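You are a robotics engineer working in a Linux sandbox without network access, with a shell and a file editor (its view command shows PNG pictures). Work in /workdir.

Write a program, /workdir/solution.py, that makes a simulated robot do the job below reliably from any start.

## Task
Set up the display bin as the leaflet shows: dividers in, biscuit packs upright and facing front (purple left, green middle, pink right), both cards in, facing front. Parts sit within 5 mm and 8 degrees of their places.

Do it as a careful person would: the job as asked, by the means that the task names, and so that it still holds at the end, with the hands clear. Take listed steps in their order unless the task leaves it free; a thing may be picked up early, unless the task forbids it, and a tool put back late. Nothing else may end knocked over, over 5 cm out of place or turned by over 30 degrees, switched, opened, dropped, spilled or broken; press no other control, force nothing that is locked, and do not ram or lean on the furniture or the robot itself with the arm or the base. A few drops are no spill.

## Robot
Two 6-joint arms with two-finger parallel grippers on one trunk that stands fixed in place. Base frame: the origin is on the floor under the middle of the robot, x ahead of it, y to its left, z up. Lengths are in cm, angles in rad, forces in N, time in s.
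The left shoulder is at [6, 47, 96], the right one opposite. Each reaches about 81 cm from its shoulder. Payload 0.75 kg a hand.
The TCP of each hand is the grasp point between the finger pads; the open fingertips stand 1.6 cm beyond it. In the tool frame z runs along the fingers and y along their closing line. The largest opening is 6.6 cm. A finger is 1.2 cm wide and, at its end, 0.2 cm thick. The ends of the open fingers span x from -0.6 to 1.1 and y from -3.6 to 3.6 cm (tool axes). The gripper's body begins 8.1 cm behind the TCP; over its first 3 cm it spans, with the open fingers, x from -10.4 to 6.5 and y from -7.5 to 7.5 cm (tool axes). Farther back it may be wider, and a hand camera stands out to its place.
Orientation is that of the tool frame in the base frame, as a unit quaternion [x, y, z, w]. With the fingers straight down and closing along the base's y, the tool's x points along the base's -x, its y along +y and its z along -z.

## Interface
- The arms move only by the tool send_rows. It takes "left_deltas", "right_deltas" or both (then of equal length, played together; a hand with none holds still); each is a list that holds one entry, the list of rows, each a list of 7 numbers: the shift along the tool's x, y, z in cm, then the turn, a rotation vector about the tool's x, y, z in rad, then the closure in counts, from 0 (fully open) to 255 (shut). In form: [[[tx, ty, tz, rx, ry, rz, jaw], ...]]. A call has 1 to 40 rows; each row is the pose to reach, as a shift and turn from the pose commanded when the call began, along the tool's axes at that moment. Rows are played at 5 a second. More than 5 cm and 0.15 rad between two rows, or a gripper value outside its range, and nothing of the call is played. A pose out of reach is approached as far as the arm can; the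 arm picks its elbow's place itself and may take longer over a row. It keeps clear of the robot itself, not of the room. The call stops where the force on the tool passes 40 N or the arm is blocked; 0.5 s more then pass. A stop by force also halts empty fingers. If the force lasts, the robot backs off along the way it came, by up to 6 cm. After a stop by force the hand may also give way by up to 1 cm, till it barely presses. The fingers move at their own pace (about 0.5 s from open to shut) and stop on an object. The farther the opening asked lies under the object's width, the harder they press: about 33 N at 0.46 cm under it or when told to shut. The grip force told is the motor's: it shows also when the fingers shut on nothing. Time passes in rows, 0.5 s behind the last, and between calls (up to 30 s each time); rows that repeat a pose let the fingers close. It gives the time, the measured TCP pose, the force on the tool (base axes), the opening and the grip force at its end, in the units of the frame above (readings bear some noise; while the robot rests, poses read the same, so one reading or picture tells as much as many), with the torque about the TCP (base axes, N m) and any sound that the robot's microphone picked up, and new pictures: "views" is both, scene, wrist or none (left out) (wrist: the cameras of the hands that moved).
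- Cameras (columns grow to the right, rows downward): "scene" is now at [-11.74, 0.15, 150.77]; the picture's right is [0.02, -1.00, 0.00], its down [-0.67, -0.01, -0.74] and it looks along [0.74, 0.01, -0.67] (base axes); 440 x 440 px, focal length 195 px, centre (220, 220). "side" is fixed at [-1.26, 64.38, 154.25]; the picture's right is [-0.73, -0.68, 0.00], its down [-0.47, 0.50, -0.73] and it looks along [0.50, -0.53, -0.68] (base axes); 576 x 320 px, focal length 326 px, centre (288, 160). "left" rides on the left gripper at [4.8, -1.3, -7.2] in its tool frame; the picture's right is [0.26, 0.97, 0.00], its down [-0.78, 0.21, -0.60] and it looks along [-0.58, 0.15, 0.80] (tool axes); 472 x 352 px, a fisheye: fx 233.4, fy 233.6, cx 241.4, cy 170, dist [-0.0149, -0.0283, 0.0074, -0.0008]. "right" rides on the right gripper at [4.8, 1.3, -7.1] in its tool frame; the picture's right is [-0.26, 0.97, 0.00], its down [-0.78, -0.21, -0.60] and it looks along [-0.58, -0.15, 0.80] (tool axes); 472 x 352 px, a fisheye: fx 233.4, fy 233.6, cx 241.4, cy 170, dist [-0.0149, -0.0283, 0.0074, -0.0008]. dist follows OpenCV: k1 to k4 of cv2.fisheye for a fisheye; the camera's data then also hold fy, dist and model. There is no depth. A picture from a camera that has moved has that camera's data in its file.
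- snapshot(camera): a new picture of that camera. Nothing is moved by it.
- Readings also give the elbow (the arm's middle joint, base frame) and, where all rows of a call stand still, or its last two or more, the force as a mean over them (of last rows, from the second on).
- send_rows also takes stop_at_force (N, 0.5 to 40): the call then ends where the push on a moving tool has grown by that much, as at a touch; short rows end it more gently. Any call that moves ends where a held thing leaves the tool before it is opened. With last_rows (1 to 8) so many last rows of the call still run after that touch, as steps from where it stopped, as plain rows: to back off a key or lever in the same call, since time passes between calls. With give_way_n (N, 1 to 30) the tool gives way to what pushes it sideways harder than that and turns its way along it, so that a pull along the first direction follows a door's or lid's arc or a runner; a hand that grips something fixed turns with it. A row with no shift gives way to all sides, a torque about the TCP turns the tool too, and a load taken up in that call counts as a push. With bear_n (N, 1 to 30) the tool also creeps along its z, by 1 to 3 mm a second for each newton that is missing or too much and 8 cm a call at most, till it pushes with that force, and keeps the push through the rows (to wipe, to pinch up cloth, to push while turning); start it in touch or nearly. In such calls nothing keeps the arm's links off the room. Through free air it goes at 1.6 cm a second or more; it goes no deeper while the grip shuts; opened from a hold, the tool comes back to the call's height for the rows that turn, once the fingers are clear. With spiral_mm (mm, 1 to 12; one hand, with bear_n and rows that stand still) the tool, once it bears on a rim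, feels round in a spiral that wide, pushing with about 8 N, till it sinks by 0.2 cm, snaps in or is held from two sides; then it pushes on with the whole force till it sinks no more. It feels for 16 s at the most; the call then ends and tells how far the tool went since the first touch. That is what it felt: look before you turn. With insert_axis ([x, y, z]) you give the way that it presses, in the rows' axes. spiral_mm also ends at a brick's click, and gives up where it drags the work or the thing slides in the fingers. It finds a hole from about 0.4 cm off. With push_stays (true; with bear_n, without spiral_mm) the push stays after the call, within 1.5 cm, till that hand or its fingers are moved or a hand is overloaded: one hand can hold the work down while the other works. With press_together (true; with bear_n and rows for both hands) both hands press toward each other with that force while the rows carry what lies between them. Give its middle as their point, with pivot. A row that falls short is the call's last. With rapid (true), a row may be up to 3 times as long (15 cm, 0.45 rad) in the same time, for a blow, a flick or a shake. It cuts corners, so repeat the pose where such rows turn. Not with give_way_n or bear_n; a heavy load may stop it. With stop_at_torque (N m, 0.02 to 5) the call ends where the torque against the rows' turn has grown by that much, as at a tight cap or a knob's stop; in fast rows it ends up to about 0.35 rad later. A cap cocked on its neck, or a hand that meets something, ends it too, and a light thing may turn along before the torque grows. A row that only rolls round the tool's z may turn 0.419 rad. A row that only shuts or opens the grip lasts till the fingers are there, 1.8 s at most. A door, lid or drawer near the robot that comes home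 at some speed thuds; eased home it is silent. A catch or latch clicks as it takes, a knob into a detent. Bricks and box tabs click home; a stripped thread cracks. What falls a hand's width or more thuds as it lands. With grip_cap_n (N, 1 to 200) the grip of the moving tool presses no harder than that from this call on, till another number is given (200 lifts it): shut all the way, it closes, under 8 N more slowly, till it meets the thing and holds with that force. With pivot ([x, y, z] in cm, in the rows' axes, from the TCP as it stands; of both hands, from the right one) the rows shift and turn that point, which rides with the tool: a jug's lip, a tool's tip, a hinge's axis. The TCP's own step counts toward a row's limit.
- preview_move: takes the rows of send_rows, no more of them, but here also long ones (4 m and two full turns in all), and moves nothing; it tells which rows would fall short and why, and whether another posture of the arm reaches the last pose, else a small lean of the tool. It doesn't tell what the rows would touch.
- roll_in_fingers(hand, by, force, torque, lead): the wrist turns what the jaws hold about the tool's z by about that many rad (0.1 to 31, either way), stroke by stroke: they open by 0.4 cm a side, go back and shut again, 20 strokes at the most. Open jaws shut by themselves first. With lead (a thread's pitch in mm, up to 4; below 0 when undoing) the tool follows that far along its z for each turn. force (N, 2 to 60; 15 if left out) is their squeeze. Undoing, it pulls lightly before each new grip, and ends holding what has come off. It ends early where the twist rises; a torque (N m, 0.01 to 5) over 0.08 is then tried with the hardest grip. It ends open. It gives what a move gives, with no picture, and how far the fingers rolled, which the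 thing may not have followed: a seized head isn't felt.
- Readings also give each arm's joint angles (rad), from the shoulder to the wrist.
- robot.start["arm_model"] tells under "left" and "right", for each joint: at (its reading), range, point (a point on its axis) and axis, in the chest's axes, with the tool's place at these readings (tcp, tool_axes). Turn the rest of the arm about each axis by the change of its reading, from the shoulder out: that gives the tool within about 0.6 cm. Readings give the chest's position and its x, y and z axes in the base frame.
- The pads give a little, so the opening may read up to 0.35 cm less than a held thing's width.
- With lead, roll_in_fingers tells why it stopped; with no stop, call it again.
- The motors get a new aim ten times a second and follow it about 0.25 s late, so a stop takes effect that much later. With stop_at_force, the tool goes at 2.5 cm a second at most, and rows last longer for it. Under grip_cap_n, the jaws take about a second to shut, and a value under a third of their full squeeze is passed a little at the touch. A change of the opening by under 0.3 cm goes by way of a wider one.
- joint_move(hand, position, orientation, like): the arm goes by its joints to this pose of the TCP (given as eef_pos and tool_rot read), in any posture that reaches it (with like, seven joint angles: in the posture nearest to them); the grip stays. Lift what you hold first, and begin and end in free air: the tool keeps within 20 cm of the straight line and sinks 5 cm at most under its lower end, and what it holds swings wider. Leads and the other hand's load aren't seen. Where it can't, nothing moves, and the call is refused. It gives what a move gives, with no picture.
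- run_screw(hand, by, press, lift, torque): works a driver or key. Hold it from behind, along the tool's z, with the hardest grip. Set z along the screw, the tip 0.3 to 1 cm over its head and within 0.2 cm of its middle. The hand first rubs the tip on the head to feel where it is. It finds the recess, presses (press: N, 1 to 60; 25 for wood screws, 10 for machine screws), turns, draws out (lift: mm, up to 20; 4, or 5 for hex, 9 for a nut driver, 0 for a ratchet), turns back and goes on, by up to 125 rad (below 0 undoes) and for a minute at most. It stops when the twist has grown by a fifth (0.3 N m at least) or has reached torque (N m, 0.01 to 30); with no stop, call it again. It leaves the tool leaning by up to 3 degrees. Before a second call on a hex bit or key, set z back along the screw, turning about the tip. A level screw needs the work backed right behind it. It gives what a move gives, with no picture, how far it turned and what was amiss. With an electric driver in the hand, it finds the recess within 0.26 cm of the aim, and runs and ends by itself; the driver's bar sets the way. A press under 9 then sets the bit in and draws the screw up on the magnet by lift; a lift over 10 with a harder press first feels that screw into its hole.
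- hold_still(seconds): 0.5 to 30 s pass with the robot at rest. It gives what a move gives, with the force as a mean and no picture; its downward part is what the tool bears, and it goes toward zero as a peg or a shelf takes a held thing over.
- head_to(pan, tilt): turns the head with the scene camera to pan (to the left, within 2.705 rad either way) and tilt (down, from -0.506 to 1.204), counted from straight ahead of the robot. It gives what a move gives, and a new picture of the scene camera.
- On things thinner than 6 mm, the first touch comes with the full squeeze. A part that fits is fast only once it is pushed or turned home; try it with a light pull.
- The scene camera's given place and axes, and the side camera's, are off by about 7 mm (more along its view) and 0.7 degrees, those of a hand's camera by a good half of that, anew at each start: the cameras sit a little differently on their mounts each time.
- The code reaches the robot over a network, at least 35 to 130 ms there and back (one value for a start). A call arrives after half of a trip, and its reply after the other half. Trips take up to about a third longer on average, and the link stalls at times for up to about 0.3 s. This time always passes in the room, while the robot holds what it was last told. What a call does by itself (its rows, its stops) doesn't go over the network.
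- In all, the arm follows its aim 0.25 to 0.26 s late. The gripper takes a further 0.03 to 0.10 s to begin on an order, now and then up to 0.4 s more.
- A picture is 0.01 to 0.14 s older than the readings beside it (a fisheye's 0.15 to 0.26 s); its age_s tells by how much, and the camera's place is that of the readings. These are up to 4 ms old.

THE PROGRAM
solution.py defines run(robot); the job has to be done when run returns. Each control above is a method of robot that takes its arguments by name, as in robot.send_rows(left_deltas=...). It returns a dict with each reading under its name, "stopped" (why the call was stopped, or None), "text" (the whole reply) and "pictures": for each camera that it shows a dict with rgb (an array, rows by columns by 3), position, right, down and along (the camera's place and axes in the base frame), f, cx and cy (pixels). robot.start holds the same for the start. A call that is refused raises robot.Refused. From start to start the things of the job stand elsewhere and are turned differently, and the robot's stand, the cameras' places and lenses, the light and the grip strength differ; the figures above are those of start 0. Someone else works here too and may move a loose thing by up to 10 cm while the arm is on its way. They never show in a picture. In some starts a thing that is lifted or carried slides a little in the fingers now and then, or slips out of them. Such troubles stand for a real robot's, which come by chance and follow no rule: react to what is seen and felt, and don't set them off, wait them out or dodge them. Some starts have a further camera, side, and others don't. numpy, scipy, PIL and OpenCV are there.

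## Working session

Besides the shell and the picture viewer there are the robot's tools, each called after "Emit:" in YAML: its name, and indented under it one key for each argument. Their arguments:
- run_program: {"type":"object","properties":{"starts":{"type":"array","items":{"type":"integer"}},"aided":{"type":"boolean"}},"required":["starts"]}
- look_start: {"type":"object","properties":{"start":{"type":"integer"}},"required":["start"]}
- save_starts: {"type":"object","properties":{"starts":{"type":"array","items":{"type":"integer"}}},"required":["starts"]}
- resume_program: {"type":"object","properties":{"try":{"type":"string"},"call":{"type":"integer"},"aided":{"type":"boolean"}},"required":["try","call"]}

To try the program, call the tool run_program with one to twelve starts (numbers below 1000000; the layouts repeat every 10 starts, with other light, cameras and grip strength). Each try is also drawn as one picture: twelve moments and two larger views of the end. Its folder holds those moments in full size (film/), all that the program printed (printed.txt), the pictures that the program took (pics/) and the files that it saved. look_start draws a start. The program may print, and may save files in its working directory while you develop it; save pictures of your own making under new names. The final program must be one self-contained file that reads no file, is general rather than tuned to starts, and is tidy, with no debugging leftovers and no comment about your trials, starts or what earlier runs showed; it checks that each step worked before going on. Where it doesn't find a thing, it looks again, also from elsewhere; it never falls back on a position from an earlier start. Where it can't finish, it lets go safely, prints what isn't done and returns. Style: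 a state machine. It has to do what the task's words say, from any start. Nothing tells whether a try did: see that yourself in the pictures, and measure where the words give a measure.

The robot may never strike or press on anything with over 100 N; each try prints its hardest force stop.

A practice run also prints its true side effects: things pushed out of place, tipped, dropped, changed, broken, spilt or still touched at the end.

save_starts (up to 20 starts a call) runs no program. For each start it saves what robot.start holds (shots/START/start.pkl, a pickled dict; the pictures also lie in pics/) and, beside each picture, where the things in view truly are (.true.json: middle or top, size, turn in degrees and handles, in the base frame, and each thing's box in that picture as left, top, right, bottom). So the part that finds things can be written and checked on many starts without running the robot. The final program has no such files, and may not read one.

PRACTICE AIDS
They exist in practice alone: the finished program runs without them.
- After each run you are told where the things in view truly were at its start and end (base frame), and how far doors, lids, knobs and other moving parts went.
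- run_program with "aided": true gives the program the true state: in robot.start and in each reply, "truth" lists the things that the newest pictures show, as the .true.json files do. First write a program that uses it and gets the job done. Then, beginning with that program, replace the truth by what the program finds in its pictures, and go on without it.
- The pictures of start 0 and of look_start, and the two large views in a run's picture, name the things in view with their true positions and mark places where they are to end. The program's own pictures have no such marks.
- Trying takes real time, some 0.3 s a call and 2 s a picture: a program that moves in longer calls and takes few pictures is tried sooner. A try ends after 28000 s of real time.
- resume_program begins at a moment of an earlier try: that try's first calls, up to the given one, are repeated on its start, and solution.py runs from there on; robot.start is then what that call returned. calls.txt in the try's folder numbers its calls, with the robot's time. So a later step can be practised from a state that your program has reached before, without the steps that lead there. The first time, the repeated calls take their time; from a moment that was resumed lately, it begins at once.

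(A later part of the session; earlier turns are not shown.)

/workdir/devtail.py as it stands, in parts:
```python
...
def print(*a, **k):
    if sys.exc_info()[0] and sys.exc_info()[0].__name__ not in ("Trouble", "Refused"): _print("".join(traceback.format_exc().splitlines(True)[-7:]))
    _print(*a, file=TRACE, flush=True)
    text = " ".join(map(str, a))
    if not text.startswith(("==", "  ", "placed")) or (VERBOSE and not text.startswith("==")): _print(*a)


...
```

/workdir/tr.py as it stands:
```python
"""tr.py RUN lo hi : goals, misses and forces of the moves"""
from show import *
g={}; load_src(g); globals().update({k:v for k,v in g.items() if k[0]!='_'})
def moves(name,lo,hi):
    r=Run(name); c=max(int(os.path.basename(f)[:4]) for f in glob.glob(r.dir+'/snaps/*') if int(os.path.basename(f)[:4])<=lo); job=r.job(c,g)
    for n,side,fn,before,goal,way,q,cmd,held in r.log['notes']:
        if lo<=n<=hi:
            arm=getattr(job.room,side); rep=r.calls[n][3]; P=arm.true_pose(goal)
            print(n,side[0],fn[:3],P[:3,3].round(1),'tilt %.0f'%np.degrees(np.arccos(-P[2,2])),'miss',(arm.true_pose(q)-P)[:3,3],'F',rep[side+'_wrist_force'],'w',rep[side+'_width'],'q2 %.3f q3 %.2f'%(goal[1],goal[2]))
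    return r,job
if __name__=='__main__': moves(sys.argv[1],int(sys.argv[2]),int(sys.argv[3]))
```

```bash
cd /workdir; python tr.py 052_start77 918 928 | cut -c1-150; python tr.py 052_start77 955 964| cut -c1-150; echo; python tr.py 052_start85 942 950 | cut -c1-150; echo;  python tr.py 052_start87 247 254 | cut -c1-150; python tr.py 052_start87 283 290 | cut -c1-150; grep -v choose runs/052_start87/trace.txt | awk '/== 244/,/== 300/' | cut -c1-70 | awk '{printf "%s | ", $0}' | sed 's/ t=[0-9]*//g' | cut -c1-1300
```

```text
918 r set [52.6 -4.8 88.9] tilt 35 miss [-0.02  0.03 -0.06] F [0.4, 0.6, -2.7] w 0.19 q2 0.847 q3 0.93
923 r fol [52.6 -4.6 87.6] tilt 35 miss [ 0.3  -0.03  0.8 ] F [1.1, -0.7, 8.8] w 0.19 q2 0.867 q3 0.94
924 r set [52.6 -4.6 87.6] tilt 35 miss [0.3 0.  0.8] F [-6.0, -5.8, 6.6] w 0.19 q2 0.867 q3 0.94
925 r set [52.6 -4.6 87.6] tilt 35 miss [0.31 0.02 0.79] F [-5.3, -4.6, 7.6] w 0.19 q2 0.867 q3 0.94
926 r set [52.6 -4.6 87.6] tilt 35 miss [0.31 0.02 0.77] F [4.6, 2.1, 13.5] w 0.19 q2 0.867 q3 0.94
955 r set [52.7 -4.6 89. ] tilt 35 miss [0.1  0.09 0.38] F [0.6, -0.4, -2.8] w 0.19 q2 0.850 q3 0.92
956 r set [52.7 -4.6 89. ] tilt 35 miss [-0.09  0.02 -0.21] F [4.5, 3.1, -1.7] w 0.19 q2 0.850 q3 0.92
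961 r fol [52.7 -4.6 87.4] tilt 36 miss [-0.04 -0.   -0.04] F [0.8, 0.0, 2.1] w 0.19 q2 0.869 q3 0.94
962 r fol [52.7 -4.6 86.1] tilt 36 miss [-0.02  0.04  0.09] F [0.5, -0.7, 3.6] w 0.19 q2 0.884 q3 0.96
963 r gri [52.7 -4.6 86.1] tilt 36 miss [-0.06  0.03 -0.17] F [-1.7, -1.2, 1.1] w 0.78 q2 0.884 q3 0.96
964 r fol [52.6 -4.6 91.9] tilt 35 miss [ 0.06  0.06 -0.07] F [1.9, 1.0, -3.1] w 0.78 q2 0.830 q3 0.86

946 r fol [50.8 -2.6 87.5] tilt 35 miss [0.15 0.18 0.76] F [-0.1, -1.6, 8.1] w 0.18 q2 0.900 q3 0.88
947 r set [50.8 -2.6 87.5] tilt 35 miss [0.14 0.15 0.68] F [-0.6, -2.3, 7.9] w 0.18 q2 0.900 q3 0.88
948 r set [50.8 -2.6 87.5] tilt 35 miss [0.14 0.14 0.66] F [-1.9, -3.4, 7.4] w 0.21 q2 0.900 q3 0.88
949 r set [50.8 -2.6 87.5] tilt 35 miss [0.14 0.13 0.64] F [-2.2, -2.3, 7.8] w 0.21 q2 0.900 q3 0.88

248 r fol [ 74.6 -31.6  86.7] tilt 38 miss [-0.01 -0.17  0.12] F [-10.2, -2.7, 0.1] w 0.0 q2 1.018 q3 0.70
249 r fol [ 74.6 -31.6  83.7] tilt 38 miss [-0.02 -0.13  0.06] F [1.7, 0.3, 0.7] w 0.0 q2 1.053 q3 0.73
250 r fol [ 74.6 -31.6  81.7] tilt 38 miss [ 0.43 -0.37  1.25] F [-5.7, -3.4, 9.1] w 0.0 q2 1.083 q3 0.74
251 r set [ 74.6 -31.6  81.7] tilt 38 miss [ 0.46 -0.47  1.08] F [1.6, 0.2, 9.7] w 0.0 q2 1.083 q3 0.74
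252 r set [ 74.6 -31.6  81.7] tilt 38 miss [ 0.5  -0.55  1.03] F [-1.4, -1.6, 11.3] w 0.0 q2 1.083 q3 0.74
253 r set [ 74.6 -31.6  81.7] tilt 38 miss [ 0.5  -0.56  1.02] F [3.1, -0.8, 10.3] w 0.0 q2 1.083 q3 0.74
284 r fol [ 71.5 -32.4  87.6] tilt 35 miss [-0.08  0.02  0.1 ] F [-8.6, -1.7, 0.1] w 2.02 q2 1.042 q3 0.60
285 r fol [ 71.5 -32.4  83.2] tilt 35 miss [-0.14  0.1   0.06] F [2.1, -0.7, 1.3] w 2.02 q2 1.085 q3 0.66
286 r fol [ 71.5 -32.4  80.6] tilt 35 miss [-0.18  0.09 -0.34] F [-3.0, -0.7, 1.5] w 2.02 q2 1.122 q3 0.68
287 r fol [ 70.8 -32.   80.6] tilt 35 miss [-0.01 -0.04 -0.07] F [11.5, 0.7, -2.5] w 0.83 q2 1.084 q3 0.75
288 r gri [ 70.8 -32.   80.6] tilt 35 miss [-0.05 -0.06 -0.04] F [0.4, -0.8, -0.7] w 0.2 q2 1.084 q3 0.75
289 r fol [ 70.8 -32.   82.8] tilt 35 miss [ 0.03 -0.09 -0.02] F [3.7, 1.4, -2.4] w 0.2 q2 1.051 q3 0.75
290 r fol [ 70.8 -32.   89.6] tilt 35 miss [-0.09 -0.12 -0.1 ] F [0.8, 0.0, -3.5] w 0.2 q2 0.984 q3 0.65
== 244 take_plate |   rack 0.99/72 [ 1.6  0.8 -0.3 -0.1 -0.   1.9] |   plate 0 0.78/55 [ 1.1 -0.   1.7  5.6  0.1  0. ] |   plate 2 1.00/64 [ 0.4  0.5 -3.3 -7.5  0.2 -0.1] |   plate 3 0.86/40 [-7.3 -0.1  3.   5.7 -0.1 -0. ] | == 247 pull_rack | right divider, pull_rack: the right hand met something on its way down | == 253 recover | == 256 take_plate |   rack 0.95/63 [-0.  -0.8 -0.4 -0.1 -0.   0.9] |   plate 0 0.77/55 [ 0.5 -0.   1.8  5.9  0.1  0. ] |   plate 2 1.00/66 [ 0.3  0.4 -3.4 -7.7  0.1  0.1] |   plate 3 0.96/41 [ 1.2 -0.   3.1  5.7 -0.  -0. ] | == 259 pull_rack | right divider, pull_rack: the right hand met something on its way down | == 265 recover | == 268 take_plate |   rack 0.97/63 [ 0.2 -0.8 -0.4 -0.1 -0.   1.1] |   plate 0 0.70/55 [-3.  -0.1  1.7  6.2  0.1  0. ] |   plate 2 1.00/66 [ 0.6  0.5 -3.4 -7.6  0.1  0. ] |   plate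 3 0.98/41 [ 1.3 -0.1  3.1  5.8 -0.  -0. ] | == 271 pull_rack | right divider, pull_rack: the right hand met something on its way down | == 277 recover | == 280 take_plate |   rack 0.94/63 [ 1.6  0.3 -0.3 -0.1 -0.   2. ] |   plate 0 0.77/55 [ 0.4 -0.   1.7  5.9  0.2  0.1] |   plate 2 1.00/66 [ 0.3  0.5 -3.4 -7.6  0.2  0. ] |   plate 3 0.95/41 [ 2.5 -0.   3.1  5.7 -0.  -0.1] | == 290 insert |   grasp 0.95/86 [-0.2 -0.4  0.2 -0.   0.1  0.2] 0.2 |   g
```

```bash
cd /workdir; cat > t66.py <<'E'
import glob,re,numpy as np
rows=[]
for d in sorted(glob.glob('runs/0[45]*')):
    if d[5:8] not in('048','049','051','052'): continue
    s=open(d+'/trace.txt').read()
    if 'placed price ticket' not in s: continue
    s=s.split('placed price ticket')[-1].split('return_bin')[0]
    off=disp=None
    for l in s.split('\n'):
        v=re.findall(r'\[(.*)\]',l)
        if l.startswith('  off'): off=np.array(v[0].split(),float)
        if l.startswith('  display'): disp=np.array(v[0].split(),float)
        if l.startswith('placed header') or l.startswith('header card,'):
            if off is not None: rows.append((d[5:],l[:1]=='p',off[[2,5]].mean(),off[[0,3]].mean(),disp[0] if disp is not None else np.nan,disp[1] if disp is not None else np.nan, float(v[0].split()[2]) if l[:1]=='p' else np.nan,l[20:60] if l[0]!='p' else ''))
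            off=disp=None
for r in sorted(rows,key=lambda r:r[2]+(r[4] if r[4]==r[4] else 0)): print(r[0][:3],r[0][9:],int(r[1]),'front %.1f side %.1f disp %.1f %.1f seat %.1f'%r[2:7],r[7])
E
python t66.py
```

```text
051 56 1 front -0.0 side 0.6 disp -2.2 1.7 seat 1.6 
048 45 1 front -1.0 side 0.9 disp -1.1 -0.4 seat 0.5 
049 65 1 front -1.3 side -0.5 disp -0.7 -0.6 seat 0.5 
048 55 1 front -0.7 side 0.5 disp -1.3 -0.3 seat 1.0 
048 53 0 front -1.5 side -0.4 disp -0.2 -0.4 seat nan  the header card does not come to rest o
051 75 1 front 0.5 side 0.5 disp -2.0 2.9 seat 0.4 
051 70 1 front 0.7 side -0.1 disp -2.1 -0.5 seat 0.8 
048 47 1 front 0.1 side -0.2 disp -1.5 -0.1 seat 1.1 
052 77 0 front 0.2 side 1.1 disp -1.6 1.5 seat nan  the right hand met something on its way
051 69 1 front 0.2 side 0.7 disp -1.6 0.3 seat 0.2 
051 72 1 front 0.2 side 1.5 disp -1.6 -0.7 seat 0.4 
048 49 1 front 0.2 side 0.2 disp -1.5 1.5 seat 1.0 
052 82 1 front -0.1 side -1.0 disp -1.2 -1.0 seat 1.0 
051 66 1 front 0.3 side 0.2 disp -1.6 -0.2 seat 1.0 
052 85 0 front 0.5 side 0.2 disp -1.7 1.6 seat nan  the right hand met something on its way
049 57 1 front 0.2 side 1.5 disp -1.3 0.8 seat 1.4 
052 85 1 front 0.7 side 0.4 disp -1.8 1.8 seat 1.1 
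051 68 1 front -0.3 side 0.3 disp -0.7 -0.7 seat 0.2 
052 87 1 front 0.7 side 0.3 disp -1.7 -0.1 seat 0.9 
052 81 1 front -0.4 side -0.1 disp -0.6 -0.1 seat 1.3 
051 64 1 front 0.5 side 0.3 disp -1.4 0.5 seat 1.0 
049 62 1 front 0.4 side -0.1 disp -1.2 -0.4 seat 0.4 
051 71 1 front 1.2 side -0.8 disp -2.0 -1.2 seat 0.6 
049 60 1 front 0.1 side 1.2 disp -0.8 -0.0 seat 0.7 
048 51 1 front 0.0 side -0.8 disp -0.7 -0.3 seat 0.4 
048 44 1 front 0.4 side -0.2 disp -1.0 -0.0 seat 0.7 
049 63 1 front 0.7 side 1.0 disp -1.3 0.0 seat 0.2 
051 73 1 front 0.8 side 0.1 disp -1.3 1.3 seat 1.6 
052 78 1 front 0.5 side 1.1 disp -1.0 -0.1 seat 0.6 
052 77 1 front 1.1 side 0.1 disp -1.5 1.5 seat 0.9 
049 56 1 front 0.9 side 0.2 disp -1.3 -0.5 seat 0.6 
052 84 1 front 0.3 side -0.1 disp -0.6 0.2 seat 0.0 
052 86 1 front 0.8 side 0.8 disp -1.1 2.7 seat 1.5 
048 46 1 front -0.7 side 1.5 disp 0.4 -0.4 seat -0.3 
052 88 1 front 1.0 side 0.7 disp -1.2 -0.6 seat 0.7 
051 74 1 front 0.4 side 1.6 disp -0.5 -0.0 seat 0.4 
051 76 1 front 1.0 side 0.9 disp -0.9 0.1 seat 0.6 
052 79 1 front 0.9 side 0.8 disp -0.8 0.0 seat 1.4 
052 80 1 front 0.4 side 1.0 disp -0.2 -1.4 seat 0.4 
049 59 1 front 1.0 side 0.5 disp -0.7 -0.9 seat 0.2 
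048 48 1 front 1.3 side 0.0 disp -0.9 -0.3 seat 0.3 
048 52 1 front 0.5 side -0.7 disp -0.1 -0.4 seat -0.2 
048 50 1 front 0.7 side -0.2 disp -0.1 -0.7 seat 0.3 
052 83 1 front 0.3 side 0.7 disp 0.6 0.3 seat -0.0 
048 54 1 front 0.9 side -0.7 disp -0.0 -0.0 seat -0.2 
049 61 1 front 1.4 side -0.7 disp nan nan seat 1.2 
049 52 1 front 0.5 side 0.5 disp 1.3 0.1 seat -0.5 
049 52 0 front 1.1 side 0.6 disp 1.7 0.2 seat nan  the right hand met something on its way
049 58 1 front -0.5 side 0.5 disp 3.4 -0.2 seat -0.9 
```

```bash
cd /workdir && ls && grep -n "10.18" src/*.py
```

```text
an1.py
an10.py
an11.py
an12.py
an13.py
an14.py
an15.py
an16.py
an2.py
an3.py
an4.py
an5.py
an6.py
an7.py
an8.py
an9.py
ba.py
ba2.py
ba3.pkl
ba3.py
base_explore.py
build.py
cover.py
cover2.py
devtail.py
devtools.py
dv.py
e1.py
ed.py
edge0.py
exp1.py
exp_a.py
exp_b.py
exp_c.py
exp_d.py
exp_e.py
exp_f.py
exp_g.py
exp_h.py
exp_i.py
exp_j.py
exp_k.py
exp_lib.py
exp_mess.py
fake.py
finger.pkl
fitfinger.py
hyst.pkl
layouts.pkl
lint.py
mont.py
p1.py
p2.py
p3.py
pics
plan.py
plan2.py
runs
shots
show.py
solution.py
src
start0
t1.py
t10.py
t11.py
t12.py
t13.py
t14.py
t15.py
t16.py
t17.py
t18.py
t19.py
t2.py
t20.py
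t21.py
t22.py
t23.py
t24.py
t25.py
t26.py
t27.py
t28.py
t29.py
t3.py
t30.py
t31.py
t32.py
t33.py
t34.py
t35.py
t36.py
t37.py
t38.py
t39.py
t4.py
t40.py
t41.py
t42.py
t43.py
t44.py
t45.py
t46.py
t47.py
t48.py
t49.py
t5.py
t50.py
t51.py
t52.py
t53.py
t54.py
t55.py
t56.py
t57.py
t58.py
t59.py
t6.py
t60.py
t61.py
t62.py
t63.py
t64.py
t65.py
t66.py
t7.py
t8.py
t9.py
tr.py
up.py
v
src/d_shapes.py:239:          Place("header", "header card", 10.18, 0, 5.0, (7.3,))]
```

```bash
cd /workdir && sed -i 's/"header card", 10.18, 0/"header card", 10.1, 0/' src/d_shapes.py && sed -n 225,242p src/d_shapes.py && wc -l src/*.py && python build.py resume=052_start88:782 quiet limit=350 && cat build.py
```

```text
    def admits(self, grip):
        """Whether a hand that holds the part with this grip stays clear of the bin."""
        tips, body = carry(self.seat @ grip, fingers(2 * BOXES[self.kind][1][2])), carry(self.seat @ grip, HAND_SKIN)
        beside = (np.abs(tips[:, 1] - self.seat[1, 3]) > SLOT - 0.2) & (self.kind in FLAVOURS)
        lowest = np.where(beside, WALL - 0.45, self.ledge - 0.3)
        return abs(grip[2, 1]) > 0.9 and body[:, 2].min() > WALL - 0.4 and (tips[:, 2] > lowest).all()


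# In the leaflet's order; each column is filled from the back.
PLACES = [Place("divider", "left divider", 0, SLOT, SEAT, (WALL, RIDGE), -90),
          Place("divider", "right divider", 0, -SLOT, SEAT, (WALL, RIDGE), -90),
          *(Place(flavour, f"{flavour} pack {row + 1}", (row - 2) * PITCH, (1 - column) * 2 * SLOT, SEAT, (WALL,))
            for column, flavour in enumerate(FLAVOURS) for row in range(4, -1, -1)),
          Place("ticket", "price ticket", -9.83, 0, 0.6, (3.4,)),
          Place("header", "header card", 10.1, 0, 5.0, (7.3,))]


# ---------------------------------------------------------------- finding things on the table
   149 src/a_geom.py
   254 src/b_arm.py
   268 src/c_vision.py
   389 src/d_shapes.py
   178 src/e_world.py
   479 src/f_room.py
   663 src/g_work.py
   444 src/h_job.py
  2824 total
/workdir/runs/052_start88/snaps/0782_search.pkl
2964 lines
"""build.py [final] [resume=RUN:CALL] [exp=FILE] [stop=EXPR] [quiet]"""
import sys, glob
from devtools import source
opt=dict((a.split('=',1)+[1])[:2] for a in sys.argv[1:]); s=source()
import re
if 'final' in opt:
    s=re.sub(r'(?m)^ +(if fit: )?print\("(  |placed|push from).*\n','',s)
else:
    res=None
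    if 'resume' in opt:
        r,c=opt['resume'].split(':'); res=sorted(glob.glob(f'/workdir/runs/{r}*/snaps/{int(c):04d}_*.pkl'))[-1]; print(res)
    s+=f'\nRESUME={res!r}\nSTOP={opt.get("stop")!r}\nVERBOSE={"quiet" not in opt}\nLIMIT={opt.get("limit",400)}\n'+open('/workdir/devtail.py').read()
    if 'exp' in opt: s+='\n'+open(opt['exp']).read()
compile(s,'solution.py','exec'); open('/workdir/solution.py','w').write(s); print(len(s.split('\n')),'lines')
```

Emit:
resume_program:
  try: "052_start88"
  call: 782

```text
start 88: the program ran to its end; ended at 2014 s after 323 calls; force stops 0; side effects: none; picture: runs/054_start88/film.png
truly, at the start (base frame, cm): bin divider middle [73.3, -34.9, 77.6], turned -109.0 degrees; bin divider middle [76.1, -35.8, 77.6], turned -109.0 degrees; price ticket middle [70.3, -33.8, 77.0], turned -109.0 degrees; header card middle [79.0, -36.8, 78.2], turned -109.0 degrees; blueberry biscuit pack middle [57.7, -44.2, 75.0], turned -152.0 degrees; blueberry biscuit pack middle [35.5, 17.1, 75.0], turned -83.0 degrees; blueberry biscuit pack middle [62.3, 32.4, 75.0], turned -92.0 degrees; blueberry biscuit pack middle [33.6, -23.4, 75.0], turned -62.0 degrees; blueberry biscuit pack middle [46.0, 20.7, 75.0], turned -70.0 degrees; matcha biscuit pack middle [47.4, -33.0, 75.0], turned -59.0 degrees; matcha biscuit pack middle [54.3, 33.2, 75.0], turned -86.0 degrees; matcha biscuit pack middle [36.6, -40.5, 75.0], turned -59.0 degrees; matcha biscuit pack middle [54.7, 48.6, 75.0], turned -113.0 degrees; matcha biscuit pack middle [76.8, 39.5, 75.0], turned -103.0 degrees; strawberry biscuit pack middle [40.9, 33.3, 75.0], turned -112.0 degrees; strawberry biscuit pack middle [45.3, -21.6, 75.0], turned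 -77.0 degrees
truly, at the end (base frame, cm): bin divider middle [50.7, 4.8, 77.5], turned -178.0 degrees; bin divider middle [51.0, -3.8, 77.5], turned -178.0 degrees; price ticket middle [41.0, 0.1, 77.1], turned -88.0 degrees; header card middle [61.3, 0.8, 82.7], turned -88.0 degrees; blueberry biscuit pack middle [57.0, 9.3, 77.3], turned -88.0 degrees; blueberry biscuit pack middle [44.4, 8.7, 77.2], turned -88.0 degrees; blueberry biscuit pack middle [47.6, 8.7, 77.2], turned -88.0 degrees; blueberry biscuit pack middle [53.8, 9.2, 77.3], turned -88.0 degrees; blueberry biscuit pack middle [50.6, 9.0, 77.3], turned -88.0 degrees; matcha biscuit pack middle [54.0, 0.5, 77.3], turned -88.0 degrees; matcha biscuit pack middle [47.6, 0.3, 77.3], turned -88.0 degrees; matcha biscuit pack middle [50.8, 0.5, 77.3], turned -88.0 degrees; matcha biscuit pack middle [57.2, 0.4, 77.3], turned -88.0 degrees; matcha biscuit pack middle [44.5, 0.2, 77.3], turned -88.0 degrees; strawberry biscuit pack middle [45.0, -8.2, 77.2], turned -88.0 degrees; strawberry biscuit pack middle [51.4, -7.8, 77.2], turned -88.0 degrees
push from [19.95  0.26] -144 expect [19.34 -0.27] -174
push from [64.33 21.46] -97 expect [63.99 21.58] -82
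push from [19.02 -0.22] -167 expect [19.18 -0.55] 177
calls 1105 pictures 52 robot time 2014.1 real 599 cpu 68
```

```bash
cd /workdir && cat src/h_job.py
```

```text
# ---------------------------------------------------------------- the job

# How many rounds, and how many troubles, one task may take before it is left undone.
MOST_ROUNDS, MOST_TROUBLES = 40, 8
# With so many tasks left undone, no more parts are set in.
MOST_UNDONE = 3


def lane(pose, low, high, margin):
    """An upright box around the given corners of a thing's frame."""
    return Solids.box([low[0] - margin, low[1] - margin, -200], [high[0] + margin, high[1] + margin, 200]).at(pose)


class Job:
    """The state machine. Each state is a method that returns the name of the next state."""

    def __init__(self, robot):
        self.room = Room(robot)
        self.work = Work(self.room)
        self.state, self.undone = "choose", []
        self.rounds, self.troubles = Counter(), Counter()
        # The table is cramped while the bin is in the way of picking up a fallen plate.
        self.calibrated = self.cramped = False
        # How many parts the last search did not find, and how many hand-overs of the held part have failed.
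        self.written_off = self.failed_passes = 0
        # Where the bin and the rack stood before they were drawn nearer.
        self.bin_home = self.rack_home = None
        # The lying part that is in work, the arm that is to pick it for the bin, and the strip that is being cleared.
        self.part, self.picker, self.way = None, None, Solids()

    def step(self):
        """Runs one state. Whatever goes wrong in it leads to recovery."""
        try:
            self.state = getattr(self, self.state)()
        except Exception as trouble:
            print(f"{self.task}, {self.state}: {trouble}")
            self.troubles[self.task] += 1
            self.state = "choose" if self.state == "recover" else "recover"

    @property
    def place(self):
        """The next place to be filled."""
        empty = (place for place in PLACES if place not in self.room.placed)
        return next((place for place in empty if place.name not in self.undone), None)

    @property
    def task(self):
        tasks = ["finding the bin and the rack"] * (not (self.room.bin and self.room.rack))
        tasks += [place.name for place in PLACES if place not in self.room.placed]
        tasks += ["putting the bin back"] * (self.bin_home is not None)
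        tasks += ["putting the rack back"] * (self.rack_home is not None)
        return next((task for task in tasks if task not in self.undone), "parking")

    @property
    def bin_goal(self):
        """The pose of the bin while it is filled; the farther it is off the middle, the nearer it has to be."""
        room, pose = self.room, self.room.bin.pose
        if self.bin_loaded or (room.holder and room.holder.held.kind in PLATES):
            return pose
        x = NEAREST_X if self.cramped else WORKING_X - 0.35 * abs(pose[1, 3])
        return flat(x, pose[1, 3], room.table, heading(pose))

    @property
    def bin_loaded(self):
        return any(place.kind in FLAVOURS for place in self.room.placed)

    def lanes(self):
        """Where no pack is to be left lying."""
        room = self.room
        solids = lane(self.bin_goal, [-20, -13.3], [30, 13.3], 3.5)
        if room.stock or self.rack_home is not None:
            solids = solids + lane(shift(y=room.rack.pose[1, 3]), [50, -9], [90, 9], 3)
        return solids

    def blocked(self, solids):
        """Whether a pack lies in the way; it is then the part to work on, and is not to be laid down there again."""
        packs = [pack for pack in self.room.packs if solids.clearance(carry(pack.pose, pack.skin)) < 0]
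        self.part, self.picker = min(packs, key=lambda pack: pack.pose[0, 3], default=None), None
        self.way = self.way + solids if packs else Solids()
        return bool(packs)

    def reach(self, arm, place, grip):
        """By how many cm the arm reaches a place, and the way down to it, with this grip on the part."""
        return min(arm.reserve(raised(self.bin_goal @ place.seat @ grip, cm)) for cm in (0, place.approach))

    def least_reach(self, place):
        """The reach to ask for at a place: less than usual where no grip of either arm has that much."""
        most = max(self.reach(arm, place, grip) for arm in self.room.arms for grip in setting_grips(place.kind, arm))
        return min(0.5, most - 0.3)

    def choices(self, arm, place):
        """The grips with which an arm can set a part into its place."""
        least = self.least_reach(place)
        return [grip for grip in setting_grips(place.kind, arm) if self.reach(arm, place, grip) > least]

    def ready(self, arm):
        """Whether an arm holds the next part in a way that lets it set it in."""
        place, grip = self.place, inv(arm.held.grasp)
        return (place is not None and arm.held.kind == place.kind and place.admits(grip)
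                and self.reach(arm, place, grip) > self.least_reach(place) - 1.2)

    def plate_choices(self, arm, index):
        """The grips on a plate in the rack that also serve at its place in the bin, or all where none does."""
        kind = STOCK[index]
        places = [place for place in PLACES if place.kind == kind]
        place = self.place if kind == self.place.kind else places[STOCK[:index].count(kind)]
        return self.choices(arm, place) or setting_grips(kind, arm)

    def rack_cost(self, arm):
        """Gives, for a pose of the rack, by how much its plates are out of reach."""
        tools = [[shift(TIPPING) @ groove(index, lean=TIPPED) @ grip for grip in self.plate_choices(arm, index)]
                 for index in self.room.stock]
        return lambda pose: 1.0 - min(1.0, *(max(arm.reserve(pose @ tool) for tool in some) for some in tools))

    def lying_cost(self, arm, part, clutter):
        """Gives, for a pose of a lying part, how far it is from one in which it can be picked up.

        A card has to stick out over the table's edge with one end, slanting toward the robot, to be pinched.
        """
        room, rim, length = self.room, part.skin, part.half[0]
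        grips = passing_grips(arm)[:1] + SQUARE_GRIPS[-6:] if part.kind in FLAVOURS else EDGE_GRIPS

        def cost(pose):
            overlap = -clutter.clearance(carry(raised(pose, 1 - part.rest), rim))
            if part.kind in CARDS:
                inward, askew = (inv(room.brink) @ pose)[1, 3], pose[:3, 0] @ [0.87, 0.5 * arm.sign, 0]
                return (abs(inward - 0.33 * length) + 0.8 * length * askew ** 2 + 20 * max(0, 1.1 - inward)
                        + 0.5 * max(0, abs(pose[0, 3] - 45.5) - 1.5) + 3 * max(0, overlap + 0.1))
            far, spare = np.linalg.norm(pose[:2, 3] - arm.shoulder[:2]), handiest(arm, pose, grips, clutter)[0]
            outward = max(0, far - 74.5, abs(pose[1, 3] - room.bin.pose[1, 3]) - 49) + 0.15 * max(0, far - 70)
            return 2 * max(0, overlap) + 2 * outward + 0.1 * far * (part.kind in PLATES) - spare
        return cost

    # ------------------------------------------------------------ states

    def choose(self):
        """Decides on the next step from what is known now."""
        room, place, task = self.room, self.place, self.task
        self.rounds[task] += 1
        if self.rounds[task] > MOST_ROUNDS or self.troubles[task] > MOST_TROUBLES:
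            return "give_up"
        if not room.bin or not room.rack:
            return "finish" if self.undone else "survey" if self.calibrated else "calibrate"
        if room.bin_in_doubt:
            return "find_bin"
        if room.holder:
            return "insert" if self.ready(room.holder) else "hand_over"
        if len(room.missing) > self.written_off:
            return "search"
        if place is None:
            return {"putting the bin back": "return_bin", "putting the rack back": "return_rack"}.get(task, "finish")
        if not -3 < room.bin.pose[0, 3] - self.bin_goal[0, 3] < 0.8:
            return "shift_pack" if self.blocked(lane(self.bin_goal, [-10.7, -13.3], [0, 13.3], 2.0)) else "pull_bin"
        self.part = next((plate for plate in room.strays if plate.kind == place.kind), None)
        return "take_pack" if place.kind in FLAVOURS else "take_stray" if self.part else "take_plate"

    def calibrate(self):
        """Finds how each camera sits on its hand."""
        room = self.room
        for arm in room.arms:
            room.park(arm)
        for arm in room.arms:
            views = []
            room.travel(arm, posture(arm, SURVEY[self.troubles[self.task] % len(SURVEY)]))
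            for opening in (1.2, 3.0, 4.8, WIDEST):
                arm.grip(opening)
                views.append(room.look(arm))
            if not calibrate_mount(arm, views):
                raise Trouble(f"the {arm.side} camera does not show the fingers")
        self.calibrated = True
        return "survey"

    def survey(self):
        """Looks over the whole table and closely at the bin, which also calibrates the arms."""
        room, views = self.room, []
        close_looks = ((-3, 3, (-0.7, 0.2, 1)), (0, 6, (0.1, 0.8, 1)), (0, 0, (-0.4, 0.4, 1)))
        for arm in room.arms:
            for view in room.tour(arm):
                room.observe(view)
                views.append(view)
            for x, y, side in close_looks if room.bin else ():
                for view in room.views_of(arm, carry(room.bin.pose, [x, y * arm.sign, 2]), [side], 22):
                    room.observe(view)
            room.park(arm)
        for view in views:
            view.refresh()
        if not room.bin:
            raise Trouble("the bin is not to be seen")
        room.sight_leaflet(views)
        if not room.sight_rack([view for view in views if spot_rack(view, room.table)][:3], 5):
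            raise Trouble("the rack is not to be seen")
        return "choose"

    def search(self):
        """Looks for missing parts around the last lead, at the rack, and then over the whole table."""
        room, tried = self.room, []

        def views():
            first = room.left if room.lead is None else room.nearer(room.lead)
            if room.lead is not None:
                x, y = room.lead[:2, 3]
                for aside in (0, 10, -10) if x < 36 else ():
                    yield from room.views_of(first, [20, y + aside, room.table], [(0.8, 0.1, 1)], 20)
                yield from room.views_of(first, [x, y, room.table], ((-0.6, 0.4, 1), (-0.6, -0.3, 1)), 28)
            if set(room.missing) & set(PLATES):
                rack = room.rack.pose
                yield from room.views_of(room.nearer(rack), rack[:3, 3], ((-1, 0, 1), (-0.5, 0.6, 1)), 30)
            for arm in (first, first.partner):
                yield from room.tour(arm)
                room.park(arm)

        for view in views():
            room.observe(view)
            for kind in set(room.missing) & set(PLATES):
                for guess in room.spot_strays(view, kind):
                    if kind in room.missing and all(apart(guess, other)[0] > 5 for other in tried):
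                        tried.append(guess)
                        room.find_stray(kind, guess)
            if len(room.missing) <= self.written_off:
                break
        self.written_off = len(room.missing)
        return "choose"

    def search_again(self):
        """Starts over in the search for the part that is needed now, having moved any pack that may hide it."""
        self.written_off = 0
        self.troubles[self.task] += 2
        propped = (pack for pack in self.room.packs if pack.pose[2, 3] > self.room.table + 1.4)
        self.part, self.picker = next(propped, None), None
        print(f"{self.task}: no such part is to be seen")
        return "shift_pack" if self.part else "choose"

    def find_bin(self):
        room = self.room
        self.work.look_at_bin(room.holder.partner if room.holder else room.arms[self.troubles[self.task] % 2])
        return "choose"

    def pull_bin(self):
        if self.bin_home is None:
            self.bin_home = self.room.bin.pose
        self.work.pull_bin(self.bin_goal)
        return "choose"

    def take_plate(self):
        room = self.room
        arm = room.nearer(room.rack.pose)
        index = min((index for index, plate in room.stock.items() if plate.kind == self.place.kind), default=None)
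        if index is None:
            return "search_again"
        self.work.look_at_rack()
        if self.rack_cost(arm)(room.rack.pose) > 0.6:
            return "pull_rack"
        pose = room.rack.pose @ shift(TIPPING) @ groove(index, lean=TIPPED)
        grip = max(self.plate_choices(arm, index), key=lambda grip: min(arm.reserve(pose @ grip), 0.3))
        self.work.pick_plate(arm, index, grip)
        return "choose"

    def take_stray(self):
        """Picks up a fallen plate, or has it pushed to where it can be picked up."""
        room, plate = self.room, self.part
        clutter, grips = room.clutter([plate]) + room.top, stray_grips(plate)
        options = [(*handiest(arm, plate.lying, grips, clutter), arm) for arm in room.arms]
        spare, grip, arm = max(options, key=lambda option: option[0])
        print("  spare %.2f" % spare, arm.side, next(i for i, g in enumerate(grips) if g is grip))
        if spare < -0.2:
            return "push_part"
        self.work.pick_stray(arm, plate, grip)
        self.failed_passes, self.cramped = 0, False
        return "choose"

    def pull_rack(self):
        """Draws the rack nearer by the top edge of a plate in it."""
        room = self.room
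        arm, start, reach = room.nearer(room.rack.pose), room.rack.pose, self.rack_cost(room.nearer(room.rack.pose))
        if self.rack_home is None:
            self.rack_home = start
        plate = max(room.stock.values(), key=lambda plate: plate.kind == "divider")
        length, height, thickness = PLATES[plate.kind][0]
        back = (carry(inv(start) @ plate.pose, [0, height, -thickness]), np.array([-1, 0, 0]), 0.6 * length)
        fixed = room.clutter([room.rack, *room.stock.values(), *room.packs]) + room.top

        def cost(pose):
            rim = carry(pose, grid([-6, -2, 2, 6], [-9, 9], [1]))
            return (reach(pose) + 0.04 * abs(wrap(heading(pose) - heading(self.rack_home)))
                    + 0.15 * abs(pose[1, 3] - self.rack_home[1, 3]) + max(0, 1.5 - fixed.clearance(rim)))

        path, poses = plan_push(arm, start, [back], 8.0, 1.6, cost, fixed)
        if not path:
            raise Trouble("no pull brings the rack nearer")
        swept = [lane(pose, [-6.1, -6], [6.1, 6], 1.5) + lane(pose, [-2, -9], [5, 9], 1) for pose in poses[2:]]
        if self.blocked(sum(swept, Solids())):
            return "shift_pack"
        self.work.push(arm, path)
        room.move_rack(poses[-2])
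        return "choose"

    def take_pack(self):
        """Picks the handiest pack of the next flavour, or has it moved to where it can be picked."""
        room, options = self.room, []
        pickers = [arm.partner for arm in room.arms if self.choices(arm, self.place)]
        for pack in room.packs:
            if pack.kind == self.place.kind:
                picker = max(pickers, key=lambda arm: arm is room.nearer(pack.pose))
                spare, grip = handiest(picker, pack.lying, passing_grips(picker), room.clutter([pack]) + room.top)
                across = spare < 0 and picker is not room.nearer(pack.pose)
                options.append(((pack.setbacks // 2 + across, -spare), pack, picker, spare, grip))
        if not options:
            return "search_again"
        _, self.part, self.picker, spare, grip = min(options, key=lambda option: option[0])
        if spare < 0 or room.cover(self.part):
            return "shift_pack"
        self.work.pick_pack(self.picker, self.part, grip)
        self.failed_passes = 0
        return "choose"

    def shift_pack(self):
        """Picks a pack, or the one that lies on it, in any way, to lay it down elsewhere."""
        room = self.room
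        pack = self.part = room.cover(self.part) or self.part
        arm = room.nearer(pack.pose)
        spare, grip = handiest(arm, pack.lying, SHIFTING_GRIPS, room.clutter([pack]) + room.top)
        if spare < -min(0.1 + 0.2 * pack.setbacks, 0.55):
            return "push_part"
        self.work.pick_pack(arm, pack, grip)
        return "put_down"

    def put_down(self):
        arm = self.room.holder
        spot = self.work.free_spot(arm, self.picker, Solids()) if self.picker is arm.partner else None
        for keep_clear in (self.lanes(), lane(self.bin_goal, [-10.7, -13.3], [30, 13.3], 2.0)):
            spot = self.work.free_spot(arm, arm, keep_clear + self.way) if spot is None else spot
        if spot is None:
            raise Trouble("there is no free spot on the table")
        self.work.put_down(arm, spot)
        return "choose"

    def push_part(self):
        """Pushes a part that no grip fits into a better pose, or clears a pack next to it away."""
        room, part = self.room, self.part
        arm, thought = room.nearer(part.pose), part.pose
        if part.kind in FLAVOURS and part.pose[0, 3] < 24:
            # The platform may have hidden much of it so far.
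            room.look_down_at(arm, part)
            if part not in room.packs or apart(thought, part.pose)[0] > 0.7:
                return "choose"
        by_bin = room.bin.solids.clearance(carry(part.pose, part.skin)) < 8
        if part.kind in PLATES and by_bin and not (self.cramped or self.bin_loaded):
            self.cramped = True
            return "choose"
        if part.kind in CARDS and (room.brink is None or room.nearer(room.brink) is not arm):
            room.find_brink(arm)
            return "choose"
        if self.work.nudge(arm, part, self.lying_cost(arm, part, room.clutter([part]))):
            return "choose"
        near = [pack for pack in room.packs if pack is not part and apart(pack.pose, part.pose)[0] < part.half[0] + 10
                and handiest(room.nearer(pack.pose), pack.lying, SHIFTING_GRIPS, room.clutter([pack]))[0] >= -0.1]
        if not near:
            raise Trouble(f"a {part.kind} part lies where it cannot be got at")
        self.part, self.picker = min(near, key=lambda pack: apart(pack.pose, part.pose)[0]), None
        return "shift_pack"

    def hand_over(self):
        """Passes the held part to the other hand, with a grip that can set it in or that leads to such a grip.

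        Where a task drags on, the part is led to the hand that has more ways to set it in.
        """
        giver, grips = self.room.holder, []
        thing, taker = giver.held, giver.partner
        lay_down = thing.by_edges and thing.kind in FLAVOURS
        if self.place and thing.kind == self.place.kind:
            grips, own = self.choices(taker, self.place), self.choices(giver, self.place)
            if not lay_down:
                holding = holding_grips(thing.kind)
                holding.sort(key=lambda grip: not any(hands_apart(thing.kind, grip, each) for each in own))
                grips = holding + grips if self.rounds[self.task] > 6 and len(grips) < len(own) else grips + holding
        options = list(itertools.islice(self.work.passes(giver, grips), self.failed_passes + 1))
        if not options:
            return "put_down" if lay_down else "let_go"
        self.failed_passes += 1
        self.work.hand_over(giver, *options[-1])
        self.failed_passes = 0
        return "choose"

    def let_go(self):
        self.work.let_go(self.room.holder)
        return "choose"

    def insert(self):
        arm = self.room.holder
        self.work.insert(arm, self.place)
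        self.room.park(arm)
        return "choose"

    def return_bin(self):
        if self.blocked(lane(self.bin_home, [-25, -13.3], [10.8, 13.3], 1.0)):
            return "shift_pack"
        self.work.push_bin(self.bin_home)
        self.bin_home = None
        return "choose"

    def return_rack(self):
        room, home = self.room, self.rack_home
        self.work.look_at_rack()

        def cost(pose):
            return apart(pose, home)[0] + 0.15 * apart(pose, home)[1]

        if cost(room.rack.pose) < 2.0:
            self.rack_home = None
            return "choose"
        arm, faces = room.nearer(room.rack.pose), box_faces(RACK, RACK[2], 1.2)
        path, poses = plan_push(arm, room.rack.pose, faces, 8.0, 1.0, cost, room.clutter([room.rack]))
        if not path:
            raise Trouble("no push brings the rack home")
        self.work.push(arm, path)
        room.move_rack(poses[-2])
        return "choose"

    def recover(self):
        if self.part:
            self.part.setbacks += 1
        for arm in sorted(self.room.arms, key=lambda arm: arm.held is not None):
            self.work.get_clear(arm)
        return "choose"

    def give_up(self):
        """Leaves the present task undone."""
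        task = self.task
        self.undone.append(task)
        while len(self.undone) >= MOST_UNDONE and self.place:
            self.undone.append(self.place.name)
        return None if task == "parking" else "choose"

    def finish(self):
        for arm in self.room.arms:
            self.room.park(arm)
        return None


def run(robot):
    job = Job(robot)
    while job.state:
        job.step()
    print("Not done: " + ", ".join(job.undone) if job.undone else "The display bin is set up.")
```

```bash
cd /workdir && tail -5 runs/054_start88/trace.txt; grep -c '^placed' runs/054_start88/trace.txt; grep -v '^  \|^placed\|^push from' runs/054_start88/printed.txt | head -20
```

```text
  table 74.14 offsets [array([ 0.2,  0.2, -0.4, -0.8, -0.9, -0.3]), array([ 2. ,  0.6,  0. , -6.5, -1.9, -3.2])]
   bin [51.52  0.19] 2.1
   rack [ 73.75 -36.06] -18.0
   0 packs: 
calls 1105 pictures 52 robot time 2014.1 real 599 cpu 68
6
calls 1105 pictures 52 robot time 2014.1 real 599 cpu 68
```

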